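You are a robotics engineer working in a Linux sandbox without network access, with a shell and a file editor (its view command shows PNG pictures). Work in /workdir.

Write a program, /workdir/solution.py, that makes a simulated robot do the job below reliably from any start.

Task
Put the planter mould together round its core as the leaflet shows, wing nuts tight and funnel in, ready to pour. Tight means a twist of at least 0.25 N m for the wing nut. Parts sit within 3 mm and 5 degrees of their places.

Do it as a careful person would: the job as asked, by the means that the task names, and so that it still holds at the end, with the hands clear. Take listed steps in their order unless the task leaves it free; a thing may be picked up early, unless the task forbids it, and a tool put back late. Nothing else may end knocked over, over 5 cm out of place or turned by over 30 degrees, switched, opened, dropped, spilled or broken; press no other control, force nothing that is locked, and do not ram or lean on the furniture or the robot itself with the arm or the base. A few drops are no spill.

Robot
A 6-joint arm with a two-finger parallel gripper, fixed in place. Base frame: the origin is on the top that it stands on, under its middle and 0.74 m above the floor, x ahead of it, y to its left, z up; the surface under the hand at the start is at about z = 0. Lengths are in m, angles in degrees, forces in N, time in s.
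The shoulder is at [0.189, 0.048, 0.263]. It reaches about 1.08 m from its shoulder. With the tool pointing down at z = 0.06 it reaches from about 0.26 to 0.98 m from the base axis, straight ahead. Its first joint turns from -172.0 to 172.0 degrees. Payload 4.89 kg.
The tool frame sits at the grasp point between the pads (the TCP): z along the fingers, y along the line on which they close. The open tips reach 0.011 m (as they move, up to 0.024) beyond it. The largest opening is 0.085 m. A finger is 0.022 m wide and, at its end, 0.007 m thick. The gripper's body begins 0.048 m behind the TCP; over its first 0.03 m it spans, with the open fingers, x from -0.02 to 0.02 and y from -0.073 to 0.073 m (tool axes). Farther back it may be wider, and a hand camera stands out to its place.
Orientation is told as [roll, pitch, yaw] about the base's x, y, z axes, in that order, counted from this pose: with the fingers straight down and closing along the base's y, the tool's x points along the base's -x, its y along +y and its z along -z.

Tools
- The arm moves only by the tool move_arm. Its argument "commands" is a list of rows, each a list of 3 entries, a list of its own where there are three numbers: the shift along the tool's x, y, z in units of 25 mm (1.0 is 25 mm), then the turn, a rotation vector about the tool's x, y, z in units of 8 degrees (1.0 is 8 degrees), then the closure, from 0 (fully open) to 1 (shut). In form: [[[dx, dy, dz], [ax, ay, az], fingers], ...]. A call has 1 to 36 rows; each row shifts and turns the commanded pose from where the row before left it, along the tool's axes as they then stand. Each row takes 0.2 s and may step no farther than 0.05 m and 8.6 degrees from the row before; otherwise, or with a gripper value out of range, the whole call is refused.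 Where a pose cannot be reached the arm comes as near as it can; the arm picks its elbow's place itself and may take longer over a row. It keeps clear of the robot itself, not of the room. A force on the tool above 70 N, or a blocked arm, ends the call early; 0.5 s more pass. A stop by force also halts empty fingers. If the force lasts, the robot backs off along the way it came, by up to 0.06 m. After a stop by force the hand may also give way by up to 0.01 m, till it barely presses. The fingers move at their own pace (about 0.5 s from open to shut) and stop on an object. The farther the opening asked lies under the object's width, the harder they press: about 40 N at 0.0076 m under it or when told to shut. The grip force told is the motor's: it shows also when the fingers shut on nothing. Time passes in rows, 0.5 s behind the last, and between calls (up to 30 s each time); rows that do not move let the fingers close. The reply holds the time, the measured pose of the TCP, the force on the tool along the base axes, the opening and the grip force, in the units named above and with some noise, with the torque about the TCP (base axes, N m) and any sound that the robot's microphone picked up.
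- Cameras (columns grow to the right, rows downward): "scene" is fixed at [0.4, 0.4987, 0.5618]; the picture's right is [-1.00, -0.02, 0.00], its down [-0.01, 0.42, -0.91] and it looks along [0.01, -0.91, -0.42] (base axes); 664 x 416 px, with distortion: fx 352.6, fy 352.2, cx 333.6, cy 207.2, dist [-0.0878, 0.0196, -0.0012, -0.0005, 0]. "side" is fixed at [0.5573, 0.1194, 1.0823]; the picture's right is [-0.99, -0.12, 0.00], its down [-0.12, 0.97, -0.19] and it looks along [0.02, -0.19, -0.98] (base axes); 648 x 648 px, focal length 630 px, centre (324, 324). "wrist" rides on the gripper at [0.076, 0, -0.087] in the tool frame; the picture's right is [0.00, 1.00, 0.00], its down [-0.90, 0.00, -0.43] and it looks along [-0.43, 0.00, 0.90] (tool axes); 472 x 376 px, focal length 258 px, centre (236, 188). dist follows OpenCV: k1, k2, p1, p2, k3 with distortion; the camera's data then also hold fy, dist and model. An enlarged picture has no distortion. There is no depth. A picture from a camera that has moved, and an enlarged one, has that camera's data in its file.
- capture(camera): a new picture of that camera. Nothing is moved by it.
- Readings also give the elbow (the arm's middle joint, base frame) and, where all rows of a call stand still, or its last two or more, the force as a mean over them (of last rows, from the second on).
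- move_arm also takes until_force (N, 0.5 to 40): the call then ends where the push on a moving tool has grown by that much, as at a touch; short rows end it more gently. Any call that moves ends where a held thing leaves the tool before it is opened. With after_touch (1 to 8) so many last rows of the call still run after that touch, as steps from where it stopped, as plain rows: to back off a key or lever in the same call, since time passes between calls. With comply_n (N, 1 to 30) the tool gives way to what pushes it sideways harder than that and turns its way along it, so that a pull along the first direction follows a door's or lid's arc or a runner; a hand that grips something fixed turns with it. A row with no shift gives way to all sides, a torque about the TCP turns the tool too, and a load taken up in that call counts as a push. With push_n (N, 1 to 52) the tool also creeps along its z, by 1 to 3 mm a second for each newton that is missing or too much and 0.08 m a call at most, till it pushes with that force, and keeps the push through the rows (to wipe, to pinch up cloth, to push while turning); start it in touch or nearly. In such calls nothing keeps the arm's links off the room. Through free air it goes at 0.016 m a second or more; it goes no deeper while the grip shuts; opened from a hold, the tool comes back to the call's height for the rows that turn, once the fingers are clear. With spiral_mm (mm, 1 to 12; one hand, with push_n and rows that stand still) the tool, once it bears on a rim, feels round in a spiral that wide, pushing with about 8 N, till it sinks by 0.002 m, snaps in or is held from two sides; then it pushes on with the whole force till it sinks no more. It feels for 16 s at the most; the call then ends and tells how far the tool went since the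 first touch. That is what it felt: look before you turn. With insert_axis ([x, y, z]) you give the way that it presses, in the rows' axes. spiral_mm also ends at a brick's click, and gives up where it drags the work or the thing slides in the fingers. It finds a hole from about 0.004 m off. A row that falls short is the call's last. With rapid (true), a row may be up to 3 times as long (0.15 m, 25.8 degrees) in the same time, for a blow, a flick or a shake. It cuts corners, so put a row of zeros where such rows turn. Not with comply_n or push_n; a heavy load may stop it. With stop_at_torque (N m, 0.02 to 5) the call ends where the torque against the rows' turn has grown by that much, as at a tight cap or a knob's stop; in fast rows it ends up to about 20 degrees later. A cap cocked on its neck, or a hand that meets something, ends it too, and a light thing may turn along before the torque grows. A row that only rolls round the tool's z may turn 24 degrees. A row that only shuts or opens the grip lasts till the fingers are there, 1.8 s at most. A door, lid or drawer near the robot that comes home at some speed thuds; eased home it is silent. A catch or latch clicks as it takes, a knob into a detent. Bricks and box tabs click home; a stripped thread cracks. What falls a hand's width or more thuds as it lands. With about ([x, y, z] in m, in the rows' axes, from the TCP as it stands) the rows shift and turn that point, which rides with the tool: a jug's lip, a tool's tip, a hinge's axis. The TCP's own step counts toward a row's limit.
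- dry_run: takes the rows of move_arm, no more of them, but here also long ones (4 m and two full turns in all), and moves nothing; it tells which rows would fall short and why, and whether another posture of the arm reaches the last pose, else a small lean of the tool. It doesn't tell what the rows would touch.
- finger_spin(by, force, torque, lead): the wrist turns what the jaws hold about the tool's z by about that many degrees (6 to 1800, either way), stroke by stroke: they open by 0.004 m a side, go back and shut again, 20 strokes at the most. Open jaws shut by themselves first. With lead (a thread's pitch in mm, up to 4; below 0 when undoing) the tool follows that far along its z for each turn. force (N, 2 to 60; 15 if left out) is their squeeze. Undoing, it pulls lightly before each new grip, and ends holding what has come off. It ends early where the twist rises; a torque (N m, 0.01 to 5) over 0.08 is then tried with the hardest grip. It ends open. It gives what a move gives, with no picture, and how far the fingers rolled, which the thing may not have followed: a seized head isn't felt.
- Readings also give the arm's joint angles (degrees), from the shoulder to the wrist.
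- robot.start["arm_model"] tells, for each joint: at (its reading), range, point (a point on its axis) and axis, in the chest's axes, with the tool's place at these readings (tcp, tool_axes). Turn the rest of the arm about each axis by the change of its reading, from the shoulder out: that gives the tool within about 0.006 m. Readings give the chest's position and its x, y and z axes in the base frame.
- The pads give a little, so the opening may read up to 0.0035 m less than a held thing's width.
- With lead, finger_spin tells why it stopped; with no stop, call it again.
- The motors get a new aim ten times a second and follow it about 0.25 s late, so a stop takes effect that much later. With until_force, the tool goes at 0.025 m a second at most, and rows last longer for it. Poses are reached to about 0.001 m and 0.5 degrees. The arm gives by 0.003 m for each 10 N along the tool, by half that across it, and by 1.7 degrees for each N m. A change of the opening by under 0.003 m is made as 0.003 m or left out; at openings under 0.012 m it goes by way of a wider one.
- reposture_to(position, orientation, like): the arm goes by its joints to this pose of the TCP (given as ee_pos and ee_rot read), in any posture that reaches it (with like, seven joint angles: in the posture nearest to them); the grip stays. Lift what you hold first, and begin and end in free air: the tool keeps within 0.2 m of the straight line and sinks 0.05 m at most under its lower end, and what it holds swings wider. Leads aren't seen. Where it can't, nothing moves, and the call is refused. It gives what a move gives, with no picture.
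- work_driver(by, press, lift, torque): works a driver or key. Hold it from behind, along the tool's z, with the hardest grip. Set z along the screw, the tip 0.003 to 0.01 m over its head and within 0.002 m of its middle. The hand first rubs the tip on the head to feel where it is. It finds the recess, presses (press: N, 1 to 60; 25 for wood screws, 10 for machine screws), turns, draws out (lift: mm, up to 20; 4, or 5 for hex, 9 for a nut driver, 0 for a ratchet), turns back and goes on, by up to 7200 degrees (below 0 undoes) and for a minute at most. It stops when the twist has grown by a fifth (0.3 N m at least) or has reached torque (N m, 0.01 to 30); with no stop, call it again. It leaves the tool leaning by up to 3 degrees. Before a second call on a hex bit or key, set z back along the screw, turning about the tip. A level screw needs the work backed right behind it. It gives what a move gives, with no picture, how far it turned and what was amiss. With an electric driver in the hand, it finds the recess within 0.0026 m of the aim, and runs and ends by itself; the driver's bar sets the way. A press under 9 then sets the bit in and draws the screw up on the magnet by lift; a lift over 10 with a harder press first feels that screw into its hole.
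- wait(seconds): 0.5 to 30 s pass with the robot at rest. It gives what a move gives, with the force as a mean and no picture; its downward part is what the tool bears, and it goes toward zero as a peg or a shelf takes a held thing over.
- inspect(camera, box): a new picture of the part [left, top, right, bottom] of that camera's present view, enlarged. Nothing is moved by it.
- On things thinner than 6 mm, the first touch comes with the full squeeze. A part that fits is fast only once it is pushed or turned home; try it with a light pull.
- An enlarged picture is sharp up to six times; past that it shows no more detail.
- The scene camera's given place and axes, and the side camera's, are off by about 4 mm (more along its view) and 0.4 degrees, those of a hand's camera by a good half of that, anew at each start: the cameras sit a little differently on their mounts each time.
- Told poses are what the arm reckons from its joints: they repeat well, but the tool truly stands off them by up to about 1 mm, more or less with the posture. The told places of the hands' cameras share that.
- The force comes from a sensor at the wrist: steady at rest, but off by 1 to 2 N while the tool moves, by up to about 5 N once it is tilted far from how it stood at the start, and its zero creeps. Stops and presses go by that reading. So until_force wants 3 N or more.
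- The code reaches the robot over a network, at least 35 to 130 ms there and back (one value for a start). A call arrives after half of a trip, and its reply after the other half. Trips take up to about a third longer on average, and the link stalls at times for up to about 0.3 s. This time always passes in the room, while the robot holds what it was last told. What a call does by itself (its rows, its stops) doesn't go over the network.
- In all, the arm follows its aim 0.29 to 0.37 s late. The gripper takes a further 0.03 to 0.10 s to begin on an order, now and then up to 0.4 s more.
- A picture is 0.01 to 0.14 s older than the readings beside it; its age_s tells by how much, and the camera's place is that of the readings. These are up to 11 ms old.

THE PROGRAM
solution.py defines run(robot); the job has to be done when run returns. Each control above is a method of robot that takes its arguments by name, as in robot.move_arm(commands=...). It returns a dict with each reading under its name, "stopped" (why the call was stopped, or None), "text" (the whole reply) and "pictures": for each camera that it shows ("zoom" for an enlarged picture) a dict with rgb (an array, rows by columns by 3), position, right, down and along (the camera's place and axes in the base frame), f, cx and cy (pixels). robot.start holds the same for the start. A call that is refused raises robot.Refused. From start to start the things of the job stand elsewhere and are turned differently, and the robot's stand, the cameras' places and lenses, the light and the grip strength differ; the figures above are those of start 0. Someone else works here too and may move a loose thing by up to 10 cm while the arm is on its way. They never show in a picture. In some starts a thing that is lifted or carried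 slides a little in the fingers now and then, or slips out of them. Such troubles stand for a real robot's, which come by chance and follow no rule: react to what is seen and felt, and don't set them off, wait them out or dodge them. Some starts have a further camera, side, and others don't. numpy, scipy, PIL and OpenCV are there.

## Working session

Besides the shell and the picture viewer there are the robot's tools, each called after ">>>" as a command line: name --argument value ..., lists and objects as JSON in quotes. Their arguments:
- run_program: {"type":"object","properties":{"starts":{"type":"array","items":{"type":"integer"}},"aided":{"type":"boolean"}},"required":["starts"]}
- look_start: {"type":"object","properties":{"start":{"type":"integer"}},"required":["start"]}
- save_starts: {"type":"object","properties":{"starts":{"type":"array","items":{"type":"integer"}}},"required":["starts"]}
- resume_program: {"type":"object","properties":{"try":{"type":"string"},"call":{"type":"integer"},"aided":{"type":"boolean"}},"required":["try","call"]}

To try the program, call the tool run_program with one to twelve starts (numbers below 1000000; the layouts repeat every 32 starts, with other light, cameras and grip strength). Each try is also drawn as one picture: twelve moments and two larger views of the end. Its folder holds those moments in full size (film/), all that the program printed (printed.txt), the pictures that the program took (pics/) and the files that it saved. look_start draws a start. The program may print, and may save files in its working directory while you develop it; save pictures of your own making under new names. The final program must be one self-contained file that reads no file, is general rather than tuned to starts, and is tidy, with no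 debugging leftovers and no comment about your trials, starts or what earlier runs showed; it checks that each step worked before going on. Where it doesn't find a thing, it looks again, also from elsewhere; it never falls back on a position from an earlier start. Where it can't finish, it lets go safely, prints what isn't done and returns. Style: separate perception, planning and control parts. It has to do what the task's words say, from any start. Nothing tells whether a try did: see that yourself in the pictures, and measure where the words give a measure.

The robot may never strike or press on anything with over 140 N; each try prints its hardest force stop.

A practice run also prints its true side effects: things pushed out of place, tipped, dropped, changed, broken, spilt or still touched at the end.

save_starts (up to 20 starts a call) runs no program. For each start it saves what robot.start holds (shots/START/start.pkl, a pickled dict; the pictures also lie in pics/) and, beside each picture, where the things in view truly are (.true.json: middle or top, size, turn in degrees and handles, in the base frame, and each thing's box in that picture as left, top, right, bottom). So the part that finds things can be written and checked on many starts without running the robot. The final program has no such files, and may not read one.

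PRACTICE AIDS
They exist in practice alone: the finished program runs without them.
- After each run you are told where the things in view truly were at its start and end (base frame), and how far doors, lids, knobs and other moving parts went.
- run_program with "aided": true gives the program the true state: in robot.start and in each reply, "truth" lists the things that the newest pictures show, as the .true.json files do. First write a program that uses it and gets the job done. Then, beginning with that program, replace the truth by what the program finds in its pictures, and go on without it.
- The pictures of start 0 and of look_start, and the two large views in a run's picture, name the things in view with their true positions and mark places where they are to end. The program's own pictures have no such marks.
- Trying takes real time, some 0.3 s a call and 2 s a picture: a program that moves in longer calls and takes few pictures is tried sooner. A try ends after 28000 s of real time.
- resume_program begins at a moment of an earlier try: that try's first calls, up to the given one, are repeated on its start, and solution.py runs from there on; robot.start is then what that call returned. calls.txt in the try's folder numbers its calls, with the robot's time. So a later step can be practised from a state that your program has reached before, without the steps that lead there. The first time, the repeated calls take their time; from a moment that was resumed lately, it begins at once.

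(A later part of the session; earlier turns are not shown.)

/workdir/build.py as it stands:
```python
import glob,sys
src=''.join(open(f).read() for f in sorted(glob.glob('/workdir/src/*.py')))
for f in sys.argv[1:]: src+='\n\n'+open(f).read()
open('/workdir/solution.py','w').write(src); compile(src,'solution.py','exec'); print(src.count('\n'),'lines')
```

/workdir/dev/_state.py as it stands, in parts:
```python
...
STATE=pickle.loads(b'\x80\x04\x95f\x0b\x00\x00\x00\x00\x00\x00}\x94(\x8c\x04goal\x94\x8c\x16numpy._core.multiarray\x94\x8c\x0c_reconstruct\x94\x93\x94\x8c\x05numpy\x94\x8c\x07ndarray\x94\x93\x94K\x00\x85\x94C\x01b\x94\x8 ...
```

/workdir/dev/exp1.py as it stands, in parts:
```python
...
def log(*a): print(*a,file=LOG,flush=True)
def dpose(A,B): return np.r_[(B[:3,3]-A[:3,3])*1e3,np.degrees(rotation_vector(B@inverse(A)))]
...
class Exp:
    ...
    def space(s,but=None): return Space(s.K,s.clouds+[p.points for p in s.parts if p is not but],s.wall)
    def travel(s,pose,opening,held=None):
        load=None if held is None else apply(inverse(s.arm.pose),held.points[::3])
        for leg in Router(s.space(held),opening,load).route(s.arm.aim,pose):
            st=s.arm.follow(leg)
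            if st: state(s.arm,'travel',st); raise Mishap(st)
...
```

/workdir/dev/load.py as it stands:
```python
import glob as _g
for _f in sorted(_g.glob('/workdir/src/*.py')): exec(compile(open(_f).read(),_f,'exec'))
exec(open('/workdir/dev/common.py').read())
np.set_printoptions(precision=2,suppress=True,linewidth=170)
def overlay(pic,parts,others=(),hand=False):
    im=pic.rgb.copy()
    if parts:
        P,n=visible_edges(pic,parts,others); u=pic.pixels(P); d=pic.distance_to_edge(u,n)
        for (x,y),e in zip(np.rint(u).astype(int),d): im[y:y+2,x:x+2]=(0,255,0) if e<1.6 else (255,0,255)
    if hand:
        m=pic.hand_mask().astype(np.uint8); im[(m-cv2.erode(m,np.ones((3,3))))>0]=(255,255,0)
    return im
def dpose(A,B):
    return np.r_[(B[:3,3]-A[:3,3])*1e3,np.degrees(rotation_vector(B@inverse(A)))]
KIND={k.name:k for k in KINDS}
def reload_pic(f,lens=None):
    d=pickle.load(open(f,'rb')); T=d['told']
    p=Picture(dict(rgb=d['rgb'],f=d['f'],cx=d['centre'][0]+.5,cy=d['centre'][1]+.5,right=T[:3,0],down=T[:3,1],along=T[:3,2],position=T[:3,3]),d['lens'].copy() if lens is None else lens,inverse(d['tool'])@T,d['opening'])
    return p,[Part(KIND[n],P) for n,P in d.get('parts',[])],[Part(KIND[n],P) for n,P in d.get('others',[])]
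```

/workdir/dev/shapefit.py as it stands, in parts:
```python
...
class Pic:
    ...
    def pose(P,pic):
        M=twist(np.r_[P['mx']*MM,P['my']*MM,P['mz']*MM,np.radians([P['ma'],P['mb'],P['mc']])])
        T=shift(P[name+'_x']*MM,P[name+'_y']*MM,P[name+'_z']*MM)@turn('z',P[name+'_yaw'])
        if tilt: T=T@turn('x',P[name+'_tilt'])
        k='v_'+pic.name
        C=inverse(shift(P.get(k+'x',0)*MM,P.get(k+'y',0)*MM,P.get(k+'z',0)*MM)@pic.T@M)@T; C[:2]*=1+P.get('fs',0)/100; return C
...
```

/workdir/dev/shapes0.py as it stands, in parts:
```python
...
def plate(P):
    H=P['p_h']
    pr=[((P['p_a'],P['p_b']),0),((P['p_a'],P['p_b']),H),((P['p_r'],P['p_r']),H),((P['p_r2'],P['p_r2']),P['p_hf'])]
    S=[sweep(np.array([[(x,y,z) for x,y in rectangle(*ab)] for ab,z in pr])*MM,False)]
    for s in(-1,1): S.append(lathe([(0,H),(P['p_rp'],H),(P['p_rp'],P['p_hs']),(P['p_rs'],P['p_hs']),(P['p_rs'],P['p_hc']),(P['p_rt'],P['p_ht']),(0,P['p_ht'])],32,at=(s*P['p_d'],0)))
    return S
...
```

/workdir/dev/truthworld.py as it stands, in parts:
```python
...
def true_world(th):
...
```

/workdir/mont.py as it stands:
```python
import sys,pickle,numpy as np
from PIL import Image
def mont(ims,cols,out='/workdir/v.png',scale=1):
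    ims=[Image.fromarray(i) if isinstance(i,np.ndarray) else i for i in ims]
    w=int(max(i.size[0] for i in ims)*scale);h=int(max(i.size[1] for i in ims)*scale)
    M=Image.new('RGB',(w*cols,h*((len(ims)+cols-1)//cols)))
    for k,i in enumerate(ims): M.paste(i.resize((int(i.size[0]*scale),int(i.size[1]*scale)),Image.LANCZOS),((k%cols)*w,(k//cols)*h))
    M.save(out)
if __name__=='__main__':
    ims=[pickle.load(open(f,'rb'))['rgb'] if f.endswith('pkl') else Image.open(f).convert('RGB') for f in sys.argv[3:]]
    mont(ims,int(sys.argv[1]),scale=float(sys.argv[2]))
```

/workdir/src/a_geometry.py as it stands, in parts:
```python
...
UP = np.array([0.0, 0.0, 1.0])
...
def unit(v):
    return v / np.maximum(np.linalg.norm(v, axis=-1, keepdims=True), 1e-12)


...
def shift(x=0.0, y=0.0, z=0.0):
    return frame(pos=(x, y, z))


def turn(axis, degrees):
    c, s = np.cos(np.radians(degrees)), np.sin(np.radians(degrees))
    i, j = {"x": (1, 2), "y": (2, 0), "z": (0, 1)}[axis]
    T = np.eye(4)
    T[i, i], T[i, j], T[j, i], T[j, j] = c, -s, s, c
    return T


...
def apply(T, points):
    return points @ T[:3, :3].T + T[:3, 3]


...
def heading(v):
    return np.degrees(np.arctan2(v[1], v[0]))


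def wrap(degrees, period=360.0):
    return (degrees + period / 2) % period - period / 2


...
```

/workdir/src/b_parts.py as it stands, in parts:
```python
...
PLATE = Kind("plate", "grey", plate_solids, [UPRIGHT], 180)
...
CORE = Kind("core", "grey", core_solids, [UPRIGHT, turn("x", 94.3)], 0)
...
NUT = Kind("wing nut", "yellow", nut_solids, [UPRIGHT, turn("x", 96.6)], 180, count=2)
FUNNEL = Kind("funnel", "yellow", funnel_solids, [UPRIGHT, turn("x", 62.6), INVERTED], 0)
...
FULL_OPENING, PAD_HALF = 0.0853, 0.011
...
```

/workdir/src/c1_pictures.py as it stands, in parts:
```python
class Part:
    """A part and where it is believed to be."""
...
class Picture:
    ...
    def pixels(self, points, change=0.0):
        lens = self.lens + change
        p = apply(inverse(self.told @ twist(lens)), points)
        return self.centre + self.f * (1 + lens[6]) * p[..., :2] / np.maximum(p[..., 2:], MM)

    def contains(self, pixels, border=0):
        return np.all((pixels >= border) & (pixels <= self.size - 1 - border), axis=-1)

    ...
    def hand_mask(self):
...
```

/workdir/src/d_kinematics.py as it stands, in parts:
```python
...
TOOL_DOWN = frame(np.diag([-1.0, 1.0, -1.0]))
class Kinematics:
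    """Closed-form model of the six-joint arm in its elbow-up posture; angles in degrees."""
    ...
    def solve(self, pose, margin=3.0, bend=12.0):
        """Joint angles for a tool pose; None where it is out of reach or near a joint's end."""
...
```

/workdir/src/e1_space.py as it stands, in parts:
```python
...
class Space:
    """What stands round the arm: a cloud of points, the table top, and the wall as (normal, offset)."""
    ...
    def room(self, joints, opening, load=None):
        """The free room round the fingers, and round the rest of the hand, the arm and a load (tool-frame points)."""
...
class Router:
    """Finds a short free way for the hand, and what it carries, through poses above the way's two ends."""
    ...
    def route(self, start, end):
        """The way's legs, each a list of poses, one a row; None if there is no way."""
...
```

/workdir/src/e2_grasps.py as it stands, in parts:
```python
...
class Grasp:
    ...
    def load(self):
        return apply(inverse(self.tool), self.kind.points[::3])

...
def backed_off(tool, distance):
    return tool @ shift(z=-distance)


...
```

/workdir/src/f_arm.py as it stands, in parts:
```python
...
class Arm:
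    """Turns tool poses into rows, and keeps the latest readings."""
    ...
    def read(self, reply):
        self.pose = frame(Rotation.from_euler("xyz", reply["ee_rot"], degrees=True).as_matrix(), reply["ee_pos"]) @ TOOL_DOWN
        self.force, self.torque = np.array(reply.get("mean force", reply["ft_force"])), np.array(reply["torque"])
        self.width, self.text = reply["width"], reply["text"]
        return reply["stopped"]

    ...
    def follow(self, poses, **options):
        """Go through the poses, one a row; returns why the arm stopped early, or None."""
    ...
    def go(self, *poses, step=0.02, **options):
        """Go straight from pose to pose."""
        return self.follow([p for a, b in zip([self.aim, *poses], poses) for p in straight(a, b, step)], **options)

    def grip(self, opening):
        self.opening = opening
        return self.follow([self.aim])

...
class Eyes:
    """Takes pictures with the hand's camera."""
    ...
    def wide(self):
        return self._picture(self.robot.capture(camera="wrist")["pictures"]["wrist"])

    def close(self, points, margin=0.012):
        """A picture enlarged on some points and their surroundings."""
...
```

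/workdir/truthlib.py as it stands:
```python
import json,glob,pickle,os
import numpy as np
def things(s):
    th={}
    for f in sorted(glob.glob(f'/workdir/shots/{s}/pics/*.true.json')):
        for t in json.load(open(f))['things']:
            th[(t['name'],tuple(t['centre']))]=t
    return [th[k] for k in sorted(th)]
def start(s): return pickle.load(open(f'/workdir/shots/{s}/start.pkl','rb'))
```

```bash
cd /workdir && cat runs/015_start0/log.txt | cut -c1-230
```

```text
shut z 148.7 yaw 158 off [ 0.18  0.63 -1.28  0.65  0.28 -0.2 ] F [-1.52 -0.01  0.49] T [-0.01 -0.11 -0.02] w 18.1  []
turn z 148.0 yaw -22 off [-1.92 -2.67 -1.98 -0.02  0.22 -0.4 ] F [ -7.1 -10.6  -0.3] T [-0.23 -0.05  0.03] w 17.6  []
shut z 148.6 yaw 158 off [-0.42  0.53 -1.38  0.73  0.46 -0.4 ] F [-2.4  -0.12  0.08] T [ 0.   -0.06 -0.03] w 17.6  []
turn z 147.9 yaw -22 off [-1.72 -2.77 -2.08  0.02  0.32 -0.2 ] F [ -6.2 -12.   -0.3] T [-0.18 -0.12  0.03] w 17.6  []
shut z 148.6 yaw 158 off [-0.42  0.73 -1.38  0.65  0.27 -0.4 ] F [-2.33 -0.21  0.37] T [ 0.08 -0.07 -0.01] w 17.6  []
turn z 147.9 yaw -23 off [-1.72 -2.57 -2.08  0.06  0.41 -0.5 ] F [ -5.7 -12.5  -0.8] T [-0.1   0.01  0.03] w 17.6  []
shut z 148.5 yaw 158 off [-0.62  1.13 -1.48  0.5   0.44 -0.3 ] F [-2.31  0.02  0.27] T [ 0.06  0.02 -0.01] w 17.6  []
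turn z 147.7 yaw -23 off [-2.02 -2.77 -2.28 -0.03  0.45 -0.5 ] F [ -3.8 -12.6  -0.6] T [-0.15  0.18  0.03] w 17.6  []
shut z 148.5 yaw 158 off [-0.22  1.23 -1.48  0.5   0.44 -0.3 ] F [-2.43  0.48  0.27] T [ 0.    0.   -0.03] w 17.6  []
turn z 147.7 yaw -23 off [-2.12 -2.57 -2.28 -0.2   0.3  -0.6 ] F [-6.6 -9.1 -0.4] T [-0.16 -0.12  0.03] w 17.6  []
shut z 148.4 yaw 158 off [-0.42  0.93 -1.58  0.47  0.35 -0.3 ] F [-2.12  0.04 -0.06] T [ 0.05 -0.07 -0.01] w 17.2  []
turn z 148.0 yaw -22 off [-1.92 -2.57 -1.98  0.15  0.37 -0.2 ] F [-8.  -8.  -0.5] T [-0.22 -0.03  0.03] w 17.2  []
shut z 148.9 yaw 158 off [-0.32  1.03 -1.08  0.61  0.18 -0.1 ] F [-1.77  0.01  0.31] T [ 0.09 -0.02 -0.02] w 17.2  []
turn z 148.4 yaw -22 off [-2.12 -2.57 -1.58 -0.11  0.26 -0.3 ] F [ -7.3 -11.6  -0.2] T [-0.14 -0.02  0.04] w 17.2  []
shut z 148.4 yaw 158 off [-0.72  1.13 -1.58  0.56  0.31 -0.3 ] F [-2.6  -0.07  0.17] T [ 0.13 -0.05 -0.01] w 17.2  []
turn z 147.8 yaw -22 off [-2.02 -2.37 -2.18 -0.13  0.48 -0.41] F [ -6.1 -11.8  -0.3] T [-0.19 -0.01  0.03] w 17.2  []
shut z 148.6 yaw 158 off [-0.52  1.03 -1.38  0.65  0.28 -0.2 ] F [-2.76 -0.31 -0.1 ] T [ 0.11 -0.04 -0.03] w 16.8  []
turn z 147.9 yaw -23 off [-2.12 -2.47 -2.08  0.    0.54 -0.61] F [ -6.4 -11.7   0.1] T [-0.19 -0.01  0.03] w 16.8  []
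shut z 148.9 yaw 158 off [-0.62  1.13 -1.08  0.5   0.44 -0.3 ] F [-2.8   0.2   0.72] T [ 0.14 -0.05 -0.02] w 16.8  []
turn z 148.2 yaw -22 off [-1.92 -2.57 -1.78  0.15  0.37 -0.2 ] F [-6.7 -8.6 -0.2] T [-0.19 -0.03  0.04] w 16.8  []
shut z 148.2 yaw 158 off [-0.72  1.03 -1.78  0.52  0.22 -0.4 ] F [-2.92 -0.09  0.36] T [ 0.12 -0.05 -0.02] w 16.8  []
turn z 147.8 yaw 13 off [0. 0. 0. 0. 0. 0.] F [-1.3 -0.8  0.2] T [ 0.03 -0.07 -0.16] w 16.8 STOP stopped in row 13: the torque grew by the amount asked; the commanded  []
tight z 147.9 yaw 10 off [-0.1  -0.1   0.1  -0.01  0.09  0.9 ] F [-1.46 -0.78 -0.44] T [ 0.03 -0.09  0.18] w 16.8  []
tight z 147.9 yaw 6 off [-0.2  -0.1   0.1   0.01  0.07  1.1 ] F [-1.08 -0.62 -0.52] T [ 0.01 -0.09  0.25] w 16.8  []
tight z 148.0 yaw 2 off [-0.3   0.    0.2   0.02  0.06  1.3 ] F [-0.84 -0.34 -0.2 ] T [ 0.01 -0.02  0.32] w 16.8  []
tight z 148.0 yaw -1 off [-0.4   0.1   0.2   0.14  0.24  1.4 ] F [-0.48  0.2  -0.14] T [0.16 0.21 0.34] w 17.2  []
tight z 148.0 yaw -5 off [-0.5   0.2   0.2   0.25  0.01  1.4 ] F [-0.39 -0.75 -0.04] T [0.24 0.26 0.41] w 17.2  []
tight z 148.1 yaw -9 off [-0.4   0.3   0.3   0.31  0.28  1.6 ] F [-2.01  2.36  0.85] T [0.01 0.08 0.43] w 17.6  []
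tight z 148.1 yaw -13 off [-0.3   0.5   0.3   0.24  0.68  1.9 ] F [-3.96  4.18  1.06] T [-0.13 -0.11  0.54] w 18.1  []
open z 148.0 yaw -13 off [-0.2   0.5   0.2   0.27  0.78  1.6 ] F [-0.71  0.05 -0.06] T [ 0.04 -0.1  -0.01] w 56.5  []
```

```bash
cd /workdir && tail -4 runs/015_start0/calls.txt; cat > dev/run2.py <<'E'
def run(robot):
    arm=Arm(robot); arm.opening=0.0; goal,hold=STATE['goal'],STATE['hold']
    def st(n,s=None):
        log(n,'z %.1f'%(arm.pose[2,3]*1e3),'yaw %.1f'%heading(arm.pose[:3,1]),'off',dpose(arm.aim,arm.pose),'F',arm.force,'T',arm.torque,'w %.1f'%(arm.width*1e3),'STOP '+s[:70] if s else '',[l for l in arm.text.split('\n')[12:] if 'chest' not in l and 'stopped in' not in l])
    eyes=Eyes(robot,arm)
    arm.grip(0.054); st('open'); eyes.close(Part(NUT,arm.pose@hold).points); arm.grip(0); st('shut')
    for k in range(20):
        if abs(arm.torque[2])>1.3: break
        s=arm.follow([arm.aim@turn('z',(1+(k>5))*i) for i in range(1,3)]+[arm.aim@turn('z',2*(1+(k>5)))]*2); st('tight',s)
    eyes.close(Part(NUT,arm.pose@hold).points)
    arm.grip(0.056); st('open'); arm.go(backed_off(arm.aim,0.06))
E
python3 build.py dev/truthworld.py dev/exp1.py dev/_state.py dev/run2.py
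```

```text
307 517.5 s move_arm
308 517.5 s inspect
309 519.2 s move_arm
310 520.6 s move_arm
1202 lines
```

>>> resume_program --try "015_start0" --call 308 --aided true

```text
start 0: the program ran to its end; ended at 542 s after 18 calls; force stops 0; side effects: none; picture: runs/016_start0/film.png
truly, at the start (base frame, m): clamping plate middle [0.614, -0.204, 0.066], turned 82.0 degrees; foot piece middle [0.791, -0.193, 0.017], turned -179.0 degrees; core middle [0.866, -0.092, 0.03], turned -7.0 degrees; side piece middle [0.342, -0.252, 0.033], turned 16.0 degrees; side piece middle [0.211, -0.025, 0.033], turned 162.0 degrees; side piece middle [0.448, -0.378, 0.033], turned 126.0 degrees; side piece middle [0.426, 0.017, 0.033], turned 2.0 degrees; collar middle [0.789, -0.344, 0.017], turned -177.0 degrees; clamp bar middle [0.218, -0.342, 0.007], turned 57.0 degrees; sprue funnel middle [0.911, -0.227, 0.024], turned 151.0 degrees; wing nut middle [0.484, -0.116, 0.008], turned -96.0 degrees; wing nut middle [0.429, -0.289, 0.008], turned -22.0 degrees; leaflet middle [0.554, -0.532, 0.133], turned -178.0 degrees; plaster planter middle [0.13, -0.55, 0.026], turned 180.0 degrees
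truly, at the end (base frame, m): clamping plate middle [0.613, -0.204, 0.066], turned 82.0 degrees; foot piece middle [0.613, -0.204, 0.034], turned 172.0 degrees; core middle [0.613, -0.204, 0.069], turned -37.0 degrees; side piece middle [0.593, -0.177, 0.058], turned 82.0 degrees; side piece middle [0.586, -0.223, 0.058], turned 172.0 degrees; side piece middle [0.633, -0.23, 0.058], turned -98.0 degrees; side piece middle [0.639, -0.184, 0.058], turned -8.0 degrees; collar middle [0.613, -0.204, 0.09], turned -157.0 degrees; clamp bar middle [0.613, -0.203, 0.115], turned 82.0 degrees; sprue funnel middle [0.911, -0.227, 0.024], turned 151.0 degrees; wing nut middle [0.602, -0.283, 0.133], turned 80.0 degrees; wing nut middle [0.429, -0.289, 0.008], turned -22.0 degrees; leaflet middle [0.554, -0.532, 0.133], turned -178.0 degrees; funnel rest middle [0.885, -0.31, 0.012], turned 180.0 degrees
```

```bash
cd /workdir && cat runs/016_start0/log.txt | cut -c1-230; ls runs/016_start0/pics/*.png | tail -3
```

```text
open z 147.9 yaw -13.3 off [ 0.1   0.    0.    0.02  0.1  -0.2 ] F [-0.26  0.17 -0.07] T [ 0.01  0.   -0.02] w 54.4  []
shut z 148.1 yaw -12.8 off [0.   0.2  0.2  0.12 0.08 0.3 ] F [-0.44  0.29  0.61] T [0.25 0.18 0.28] w 17.6  []
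tight z 148.1 yaw -15.0 off [-0.1   0.4   0.2   0.07 -0.23  0.1 ] F [-3.79  2.84  1.03] T [0.43 0.22 0.53] w 17.6  []
tight z 148.1 yaw -17.2 off [-0.2   0.4   0.2  -0.13 -0.29 -0.1 ] F [-4.08  2.26  1.  ] T [ 0.09 -0.09  0.58] w 17.6  []
tight z 148.1 yaw -18.8 off [-0.1   0.4   0.2   0.08 -0.36  0.3 ] F [-4.69  2.11  1.2 ] T [0.7  0.22 0.69] w 17.6  []
tight z 148.1 yaw -20.8 off [-0.2   0.5   0.2  -0.12 -0.4   0.3 ] F [-4.4   2.57  1.12] T [0.67 0.32 0.69] w 18.1  []
tight z 148.1 yaw -22.8 off [-0.1   0.5   0.2   0.15 -0.3   0.3 ] F [-4.28  3.08  0.99] T [0.54 0.34 0.78] w 18.1  []
tight z 148.1 yaw -24.7 off [-0.3   0.7   0.2  -0.01 -0.24  0.4 ] F [-4.07  2.46  1.41] T [-0.17 -0.05  0.86] w 18.1  []
tight z 148.0 yaw -28.5 off [-0.4   0.7   0.1  -0.03 -0.58  0.6 ] F [-4.53  2.24  1.06] T [-0.24 -0.06  0.89] w 18.1  []
tight z 148.0 yaw -32.2 off [-0.4   0.7   0.1  -0.07 -0.33  0.9 ] F [-4.99  2.58  1.23] T [0.72 0.03 0.93] w 18.5  []
tight z 147.9 yaw -36.1 off [-0.4   0.7   0.    0.05 -0.41  1.  ] F [-5.05  2.46  1.17] T [ 0.77 -0.03  1.03] w 18.5  []
tight z 147.8 yaw -39.9 off [-0.4   0.7  -0.1   0.08 -0.44  1.2 ] F [-5.67  2.43  0.69] T [ 0.73 -0.07  1.16] w 18.9  []
tight z 147.8 yaw -43.6 off [-0.5   0.6  -0.1   0.17 -0.41  1.5 ] F [-5.41  2.39  1.09] T [ 0.8  -0.06  1.4 ] w 19.1  []
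open z 147.7 yaw -43.7 off [-0.5   0.7  -0.2   0.24 -0.48  1.4 ] F [-0.96 -0.86 -0.5 ] T [ 0.17 -0.12 -0.03] w 56.5  []
runs/016_start0/pics/358_wrist.png
runs/016_start0/pics/360_zoom.png
runs/016_start0/pics/374_zoom.png
```

```bash
cd /workdir
cat > /tmp/a.py <<'E'
exec(open('dev/load.py').read())
for s in range(32):
    st=start(s); K=Kinematics(st); th=things(s); parts,clouds,wall=true_world(th); b=K.base
    az=[heading(p.centre-b) for p in parts]; r=[np.linalg.norm((p.centre-b)[:2]) for p in parts]
    lf=[t for t in th if t['name']=='leaflet'][0]; c=np.array(lf['centre'])-b; pl=[p for p in parts if p.kind is PLATE][0].centre-b
    sc=np.array(st['pictures']['scene']['position'])-b*(1,1,0); e=np.array(st['ee_pos'])-b*(1,1,0)
    print('%2d n%d wall d%.2f az%4.0f | leaf r%.2f az%4.0f | parts az%4.0f..%4.0f r%.2f..%.2f | plate r%.2f az%4.0f | start r%.2f az%4.0f z%.2f | scene r%.2f az%4.0f z%.2f %s'%(s,len(parts),wall[1]-wall[0]@b,heading(wall[0]),np.hypot(*c[:2]),heading(c),min(az),max(az),min(r),max(r),np.hypot(*pl[:2]),heading(pl),np.hypot(*e[:2]),heading(e),e[2],np.hypot(*sc[:2]),heading(sc),sc[2],'side' in st['pictures']))
E
python3 /tmp/a.py
```

```text
 0 n12 wall d0.65 az -88 | leaf r0.73 az -47 | parts az -65..   3 r0.15..0.88 | plate r0.59 az -20 | start r0.45 az -52 z0.33 | scene r0.60 az  56 z0.56 True
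 1 n12 wall d0.64 az  44 | leaf r0.67 az   7 | parts az -44..  38 r0.25..0.92 | plate r0.48 az -30 | start r0.50 az -25 z0.32 | scene r0.73 az -62 z0.56 True
 2 n12 wall d0.63 az  -1 | leaf r0.75 az -47 | parts az -92.. -17 r0.36..0.93 | plate r0.57 az -83 | start r0.55 az -46 z0.35 | scene r0.65 az -91 z0.56 TrueTraceback (most recent call last):
  File "/tmp/a.py", line 5, in <module>
    lf=[t for t in th if t['name']=='leaflet'][0]; c=np.array(lf['centre'])-b; pl=[p for p in parts if p.kind is PLATE][0].centre-b
       ~~~~~~~~~~~~~~~~~~~~~~~~~~~~~~~~~~~~~~~^^^
IndexError: list index out of range
```

```bash
cd /workdir && sed -i "s/lf=\[t for t in th if t\['name'\]=='leaflet'\]\[0\]/lf=([t for t in th if t['name']=='leaflet']+[dict(centre=b)])[0]/; s/pl=\[p for p in parts if p.kind is PLATE\]\[0\].centre-b/pl=([p.centre for p in parts if p.kind is PLATE]+[b])[0]-b/" /tmp/a.py && python3 /tmp/a.py
```

```text
 0 n12 wall d0.65 az -88 | leaf r0.73 az -47 | parts az -65..   3 r0.15..0.88 | plate r0.59 az -20 | start r0.45 az -52 z0.33 | scene r0.60 az  56 z0.56 True
 1 n12 wall d0.64 az  44 | leaf r0.67 az   7 | parts az -44..  38 r0.25..0.92 | plate r0.48 az -30 | start r0.50 az -25 z0.32 | scene r0.73 az -62 z0.56 True
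 2 n12 wall d0.63 az  -1 | leaf r0.75 az -47 | parts az -92.. -17 r0.36..0.93 | plate r0.57 az -83 | start r0.55 az -46 z0.35 | scene r0.65 az -91 z0.56 True
 3 n12 wall d4.94 az   0 | leaf r0.00 az   0 | parts az -46..  29 r0.29..0.93 | plate r0.48 az -35 | start r0.59 az -42 z0.29 | scene r0.50 az -91 z0.56 True
 4 n12 wall d0.63 az   0 | leaf r0.74 az -45 | parts az -93.. -23 r0.24..0.94 | plate r0.54 az -78 | start r0.51 az -64 z0.35 | scene r0.65 az -91 z0.56 True
 5 n12 wall d4.94 az   0 | leaf r0.00 az   0 | parts az -84.. -11 r0.19..0.84 | plate r0.54 az -68 | start r0.45 az -80 z0.35 | scene r0.67 az -76 z0.72 True
 6 n12 wall d0.60 az  -1 | leaf r0.64 az -41 | parts az -95.. -27 r0.28..0.88 | plate r0.58 az -76 | start r0.59 az -57 z0.30 | scene r0.65 az -91 z0.72 True
 7 n12 wall d4.94 az   0 | leaf r0.00 az   0 | parts az -86.. -26 r0.29..0.95 | plate r0.53 az -70 | start r0.42 az -85 z0.32 | scene r0.67 az -76 z0.72 True
 8 n12 wall d4.94 az   0 | leaf r0.00 az   0 | parts az -49..  22 r0.33..0.95 | plate r0.57 az -33 | start r0.42 az -21 z0.35 | scene r0.67 az -76 z0.56 True
 9 n12 wall d0.64 az -90 | leaf r0.76 az -45 | parts az -77..   5 r0.25..0.98 | plate r0.49 az -15 | start r0.48 az -18 z0.29 | scene r0.60 az  56 z0.72 True
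10 n12 wall d4.94 az   0 | leaf r0.00 az   0 | parts az -52..  17 r0.15..0.89 | plate r0.45 az -49 | start r0.48 az -68 z0.27 | scene r0.73 az -62 z0.72 True
11 n12 wall d0.69 az -88 | leaf r0.75 az -50 | parts az -74..  -2 r0.19..0.94 | plate r0.50 az -15 | start r0.54 az -31 z0.32 | scene r0.50 az -91 z0.72 True
12 n12 wall d0.53 az   4 | leaf r0.72 az -50 | parts az -90.. -23 r0.18..0.91 | plate r0.58 az -84 | start r0.38 az -40 z0.35 | scene r0.73 az -62 z0.56 True
13 n12 wall d0.61 az  44 | leaf r0.70 az   0 | parts az -49..  16 r0.18..0.96 | plate r0.53 az -40 | start r0.48 az -31 z0.27 | scene r0.65 az  91 z0.56 True
14 n12 wall d0.61 az  47 | leaf r0.63 az  11 | parts az -43..  37 r0.16..0.81 | plate r0.48 az -25 | start r0.53 az   8 z0.33 | scene r0.73 az -62 z0.72 True
15 n12 wall d0.66 az -86 | leaf r0.70 az -49 | parts az -72..  -8 r0.29..0.95 | plate r0.51 az -23 | start r0.47 az -49 z0.36 | scene r0.73 az  62 z0.72 True
16 n12 wall d4.94 az   0 | leaf r0.00 az   0 | parts az  58.. 110 r0.24..0.95 | plate r0.64 az  69 | start r0.63 az  32 z0.35 | scene r0.61 az  56 z0.72 True
17 n12 wall d4.94 az   0 | leaf r0.00 az   0 | parts az -75..  -5 r0.24..0.80 | plate r0.55 az -25 | start r0.49 az   6 z0.34 | scene r0.52 az -72 z0.72 True
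18 n12 wall d0.62 az   0 | leaf r0.67 az -40 | parts az -80..  -4 r0.23..0.85 | plate r0.45 az -73 | start r0.53 az -69 z0.35 | scene r0.60 az -56 z0.72 True
19 n12 wall d0.62 az   1 | leaf r0.64 az -35 | parts az -77.. -10 r0.23..0.81 | plate r0.39 az -77 | start r0.43 az -15 z0.25 | scene r0.50 az -91 z0.72 True
20 n12 wall d0.65 az  42 | leaf r0.73 az   1 | parts az -36..  28 r0.25..0.88 | plate r0.57 az -30 | start r0.55 az   6 z0.35 | scene r0.73 az -62 z0.56 True
21 n12 wall d0.67 az  41 | leaf r0.68 az   7 | parts az -46..  44 r0.27..0.83 | plate r0.49 az -21 | start r0.52 az  -6 z0.34 | scene r0.73 az -62 z0.56 True
22 n12 wall d4.94 az   0 | leaf r0.00 az   0 | parts az -64..  -7 r0.22..1.02 | plate r0.51 az -23 | start r0.54 az  20 z0.25 | scene r0.60 az -56 z0.56 True
23 n12 wall d0.63 az   0 | leaf r0.73 az -45 | parts az -93.. -15 r0.30..0.96 | plate r0.54 az -70 | start r0.51 az -43 z0.32 | scene r0.65 az -91 z0.56 True
24 n12 wall d4.94 az   0 | leaf r0.00 az   0 | parts az -68..  -8 r0.23..0.92 | plate r0.43 az -13 | start r0.47 az  20 z0.33 | scene r0.50 az -91 z0.72 True
25 n12 wall d4.94 az   0 | leaf r0.00 az   0 | parts az -92.. -26 r0.27..0.91 | plate r0.56 az -76 | start r0.64 az -92 z0.30 | scene r0.53 az -72 z0.72 True
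26 n12 wall d4.94 az   0 | leaf r0.00 az   0 | parts az -94.. -34 r0.25..0.94 | plate r0.54 az -77 | start r0.51 az -84 z0.29 | scene r0.73 az -62 z0.72 True
27 n12 wall d4.94 az   0 | leaf r0.00 az   0 | parts az -81.. -10 r0.29..0.91 | plate r0.46 az -10 | start r0.58 az  10 z0.26 | scene r0.50 az -91 z0.72 True
28 n12 wall d4.94 az   0 | leaf r0.00 az   0 | parts az   8..  81 r0.21..0.91 | plate r0.49 az  18 | start r0.49 az  67 z0.32 | scene r0.73 az -62 z0.72 True
29 n12 wall d0.68 az -84 | leaf r0.73 az -45 | parts az -67..  -6 r0.30..0.98 | plate r0.50 az  -6 | start r0.42 az -22 z0.30 | scene r0.50 az -91 z0.56 True
30 n12 wall d0.59 az   0 | leaf r0.66 az -43 | parts az -88.. -25 r0.32..0.93 | plate r0.55 az -77 | start r0.56 az -80 z0.30 | scene r0.73 az -62 z0.56 True
31 n12 wall d4.94 az   0 | leaf r0.00 az   0 | parts az -66..  -8 r0.23..0.93 | plate r0.49 az -10 | start r0.52 az   6 z0.29 | scene r0.52 az  72 z0.56 True
```

```bash
cd /workdir && ls shots/3/pics; python3 mont.py 4 0.5 $(for s in 3 5 8 10 16 17 22 24 25 26 28 31; do ls shots/$s/pics/*side.png; done); python3 - <<'E'
import sys; sys.path.insert(0,'/workdir')
from truthlib import *
from collections import Counter
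for s in (3,5,16): print(Counter(t['name'] for t in things(s)))
E
```

```text
000_scene.json
000_scene.png
000_scene.true.json
000_side.json
000_side.png
000_side.true.json
000_wrist.json
000_wrist.png
000_wrist.true.json
Counter({'side piece': 4, 'wing nut': 2, 'clamp bar': 1, 'clamping plate': 1, 'collar': 1, 'core': 1, 'foot piece': 1, 'sprue funnel': 1})
Counter({'side piece': 4, 'wing nut': 2, 'clamp bar': 1, 'clamping plate': 1, 'collar': 1, 'core': 1, 'foot piece': 1, 'sprue funnel': 1})
Counter({'side piece': 4, 'wing nut': 2, 'clamp bar': 1, 'clamping plate': 1, 'collar': 1, 'core': 1, 'foot piece': 1, 'sprue funnel': 1})
```

View /workdir/v.png

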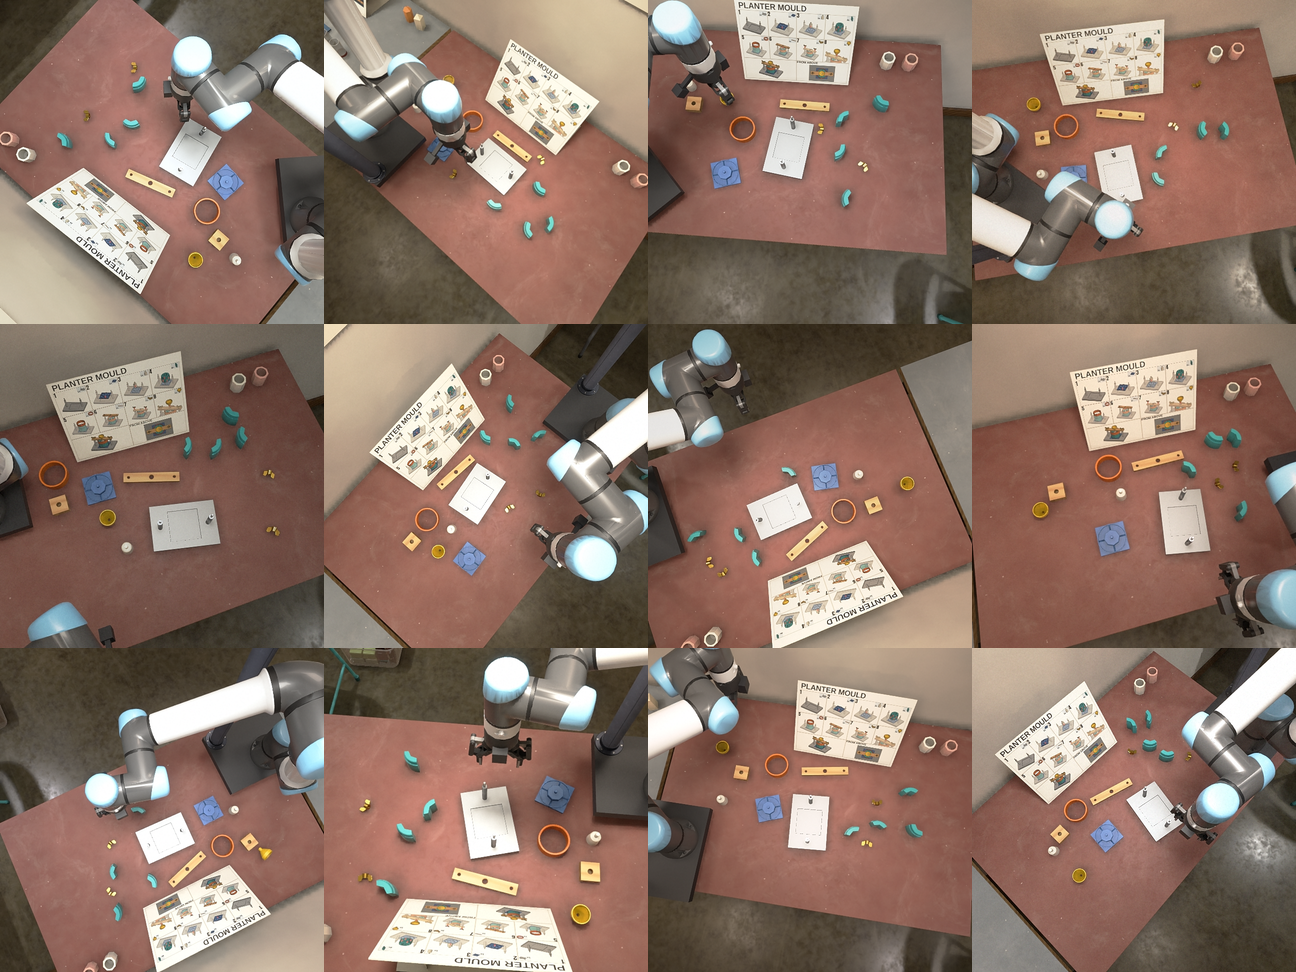

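```bash
cd /workdir && python3 - <<'E'
exec(open('dev/load.py').read())
ims=[]
for s in (7,22):
    d=pickle.load(open(f'runs/008_start{s}/survey.pkl','rb')); print(type(d),len(d),[type(x) for x in d[:1]], d[0].keys() if isinstance(d[0],dict) else None)
    for x in d[:8]:
        x=x if isinstance(x,dict) else x[0]
        ims.append(cv2.resize(x['rgb'],(472,376),interpolation=cv2.INTER_AREA))
mont(ims[:12],4,scale=0.7)
E
```

```text
<class 'list'> 3 [<class 'dict'>] dict_keys(['position', 'right', 'down', 'along', 'f', 'cx', 'cy', 'age_s', 'rgb', 'tool', 'cc'])
<class 'list'> 3 [<class 'dict'>] dict_keys(['position', 'right', 'down', 'along', 'f', 'cx', 'cy', 'age_s', 'rgb', 'tool', 'cc'])
```

View /workdir/v.png

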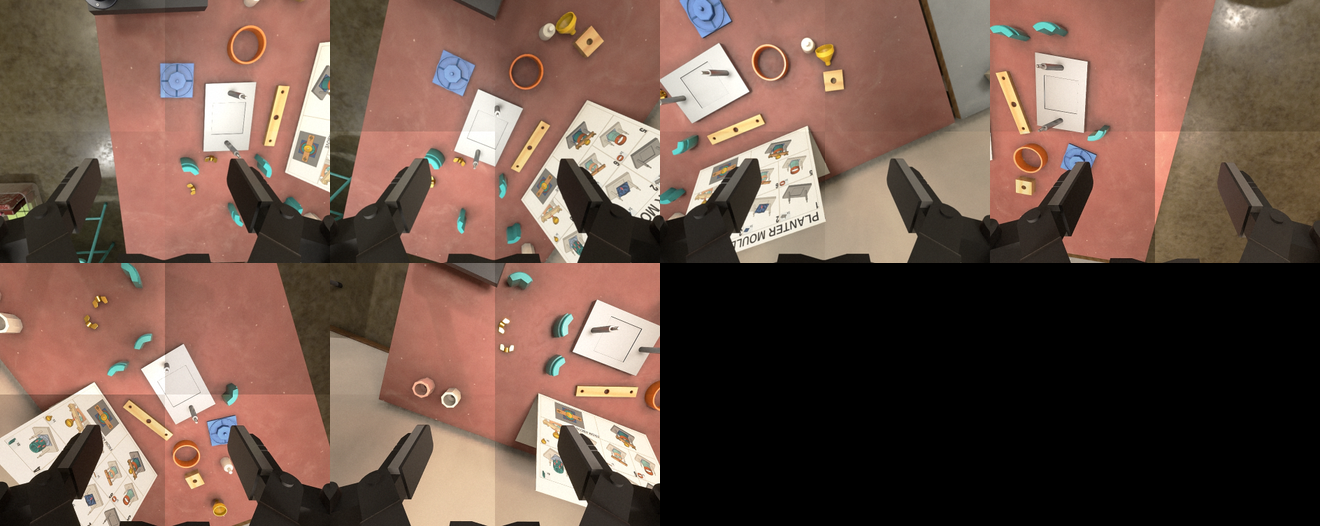

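```bash
cd /workdir && cat > dev/run3.py <<'E'
def chroma(rgb):
    L=np.log(cv2.blur(rgb,(3,3)).astype(np.float32)+8); return L[...,0]-L[...,1],L[...,1]-L[...,2]
def dump(name,pic,**k):
    N[0]+=1
    pickle.dump(dict(rgb=pic.rgb,f=pic.f,centre=pic.centre,told=pic.told,tool=pic.tool,opening=pic.opening,lens=pic.lens.copy(),**k),open('o%03d_%s.pkl'%(N[0],name),'wb'))
def run(robot):
    e=Exp(robot); arm,eyes,K=e.arm,e.eyes,e.K; truth={t['name']+str(t['centre']):t for t in robot.start['truth']}
    cells=np.stack(np.meshgrid(np.arange(-1.2,1.2,.01),np.arange(-1.2,1.2,.01),0),-1).reshape(-1,3); seen=np.zeros(len(cells),bool)
    a0=heading(arm.pose[:3,3]-K.base); todo=[wrap(a0+30*k) for k in range(-5,6)]; a=a0
    def pose(a): return shift(*K.base[:2])@turn('z',a)@shift(0.37,0,0.54)@turn('y',4)@TOOL_DOWN
    sp=Space(K,[],(np.array([1.,0,0]),5.))
    def ok(T):
        q=K.solve(T); return q is not None and min(sp.room(q,FULL_OPENING))>0.01
    todo=[x for x in todo if ok(pose(x))]; a=min(todo,key=lambda x:abs(x-a0))
    while True:
        todo.remove(a)
        for leg in Router(sp,FULL_OPENING).route(arm.aim,pose(a)):
            st=arm.follow(leg)
            if st: log('stop',a,st)
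        ee=arm.pose; pic=eyes.wide(); dump('survey',pic,ee=ee)
        u,v=chroma(pic.rgb); m=(u>0.2)&(u-v>0.1)&(v<0.5*u+0.03)&(v>-0.1)&~pic.hand_mask(); m=cv2.erode(m.astype(np.uint8),np.ones((5,5)))>0
        px=pic.pixels(cells); inside=pic.contains(px); x,y=np.rint(px[inside]).astype(int).T; seen[inside]|=m[y,x]
        hull=cv2.convexHull(cells[seen,:2].astype(np.float32))
        c=[x for x in todo if cv2.pointPolygonTest(hull,tuple(map(float,apply(shift(*K.base[:2])@turn('z',x),np.array([0.5,0,0]))[:2])),True)>0]
        if not c: break
        a=min(c,key=lambda x:abs(x-a))
    pickle.dump(list(truth.values()),open('truth.pkl','wb'))
    # close looks at a few parts
    for part in [p for p in e.parts if p.kind in (NUT,FUNNEL,CORE)]:
        c=part.centre; az=heading(c-K.base)
        for lean in (0,20,35):
            T=shift(*c)@turn('z',az)@turn('y',-lean)@TOOL_DOWN@eyes.mount[:3,:3].tolist().__class__ and None if False else None
            R=turn('z',az)@turn('y',-lean)@TOOL_DOWN; cam=R@eyes.mount; T=shift(*(c-cam[:3,3]-0.33*unit(cam[:3,2]-0.25*cam[:3,1])))@R
            if ok(T) and min(e.space().room(K.solve(T),FULL_OPENING))>0.02 and T[2,3]>0.15: break
        else: continue
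        if apply(T,np.zeros(3))[2]<0.3 and e.wall[1]>4: T=shift(z=0.1)@T
        if not ok(T): continue
        try: e.travel(shift(z=0.0)@T,FULL_OPENING)
        except Exception as x: log('no',x); continue
        ee=arm.pose; dump('vantage',eyes.wide(),ee=ee)
E
sed -i "/__class__ and None/d" dev/run3.py
python3 - <<'E'
p='/workdir/dev/run3.py'; s=open(p).read()
s=s[:s.index("    # close looks")]
s+='''    c=e.plate.pose[:3,3]; az=heading(c-K.base)
    if robot.start['ee_pos'][2]*1e4%2<1 and e.wall[1]<4:
        for roll,lean,side,d in [(0,0,0,.5),(0,0,0,.3),(0,0,0,.21),(-120,0,0,.22),(-120,0,0,.35),(-60,0,20,.3),(-60,-25,0,.25),(0,25,0,.25),(0,-25,0,.3),(0,0,-25,.25),(60,0,25,.25),(120,0,0,.35),(120,0,0,.22),(120,25,0,.25),(90,0,0,.45)]:
            R=turn('z',az)@turn('y',lean)@turn('x',side)@turn('z',roll)@TOOL_DOWN; cam=R@eyes.mount; T=shift(*(c+0.04*UP-cam[:3,3]-d*unit(cam[:3,2]-0.2*cam[:3,1])))@R
            T=shift(z=max(0,0.17-T[2,3]))@T
            if not ok(T) or min(e.space().room(K.solve(T),FULL_OPENING))<0.025: continue
            try: e.travel(T,FULL_OPENING)
            except Exception as x: log('no',x); continue
            ee=arm.pose; dump('calib',eyes.close(e.plate.points),ee=ee,view=(roll,lean,side,d))
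'''
open(p,'w').write(s)
E
python3 build.py dev/truthworld.py dev/exp1.py dev/run3.py
```

```text
1223 lines
```

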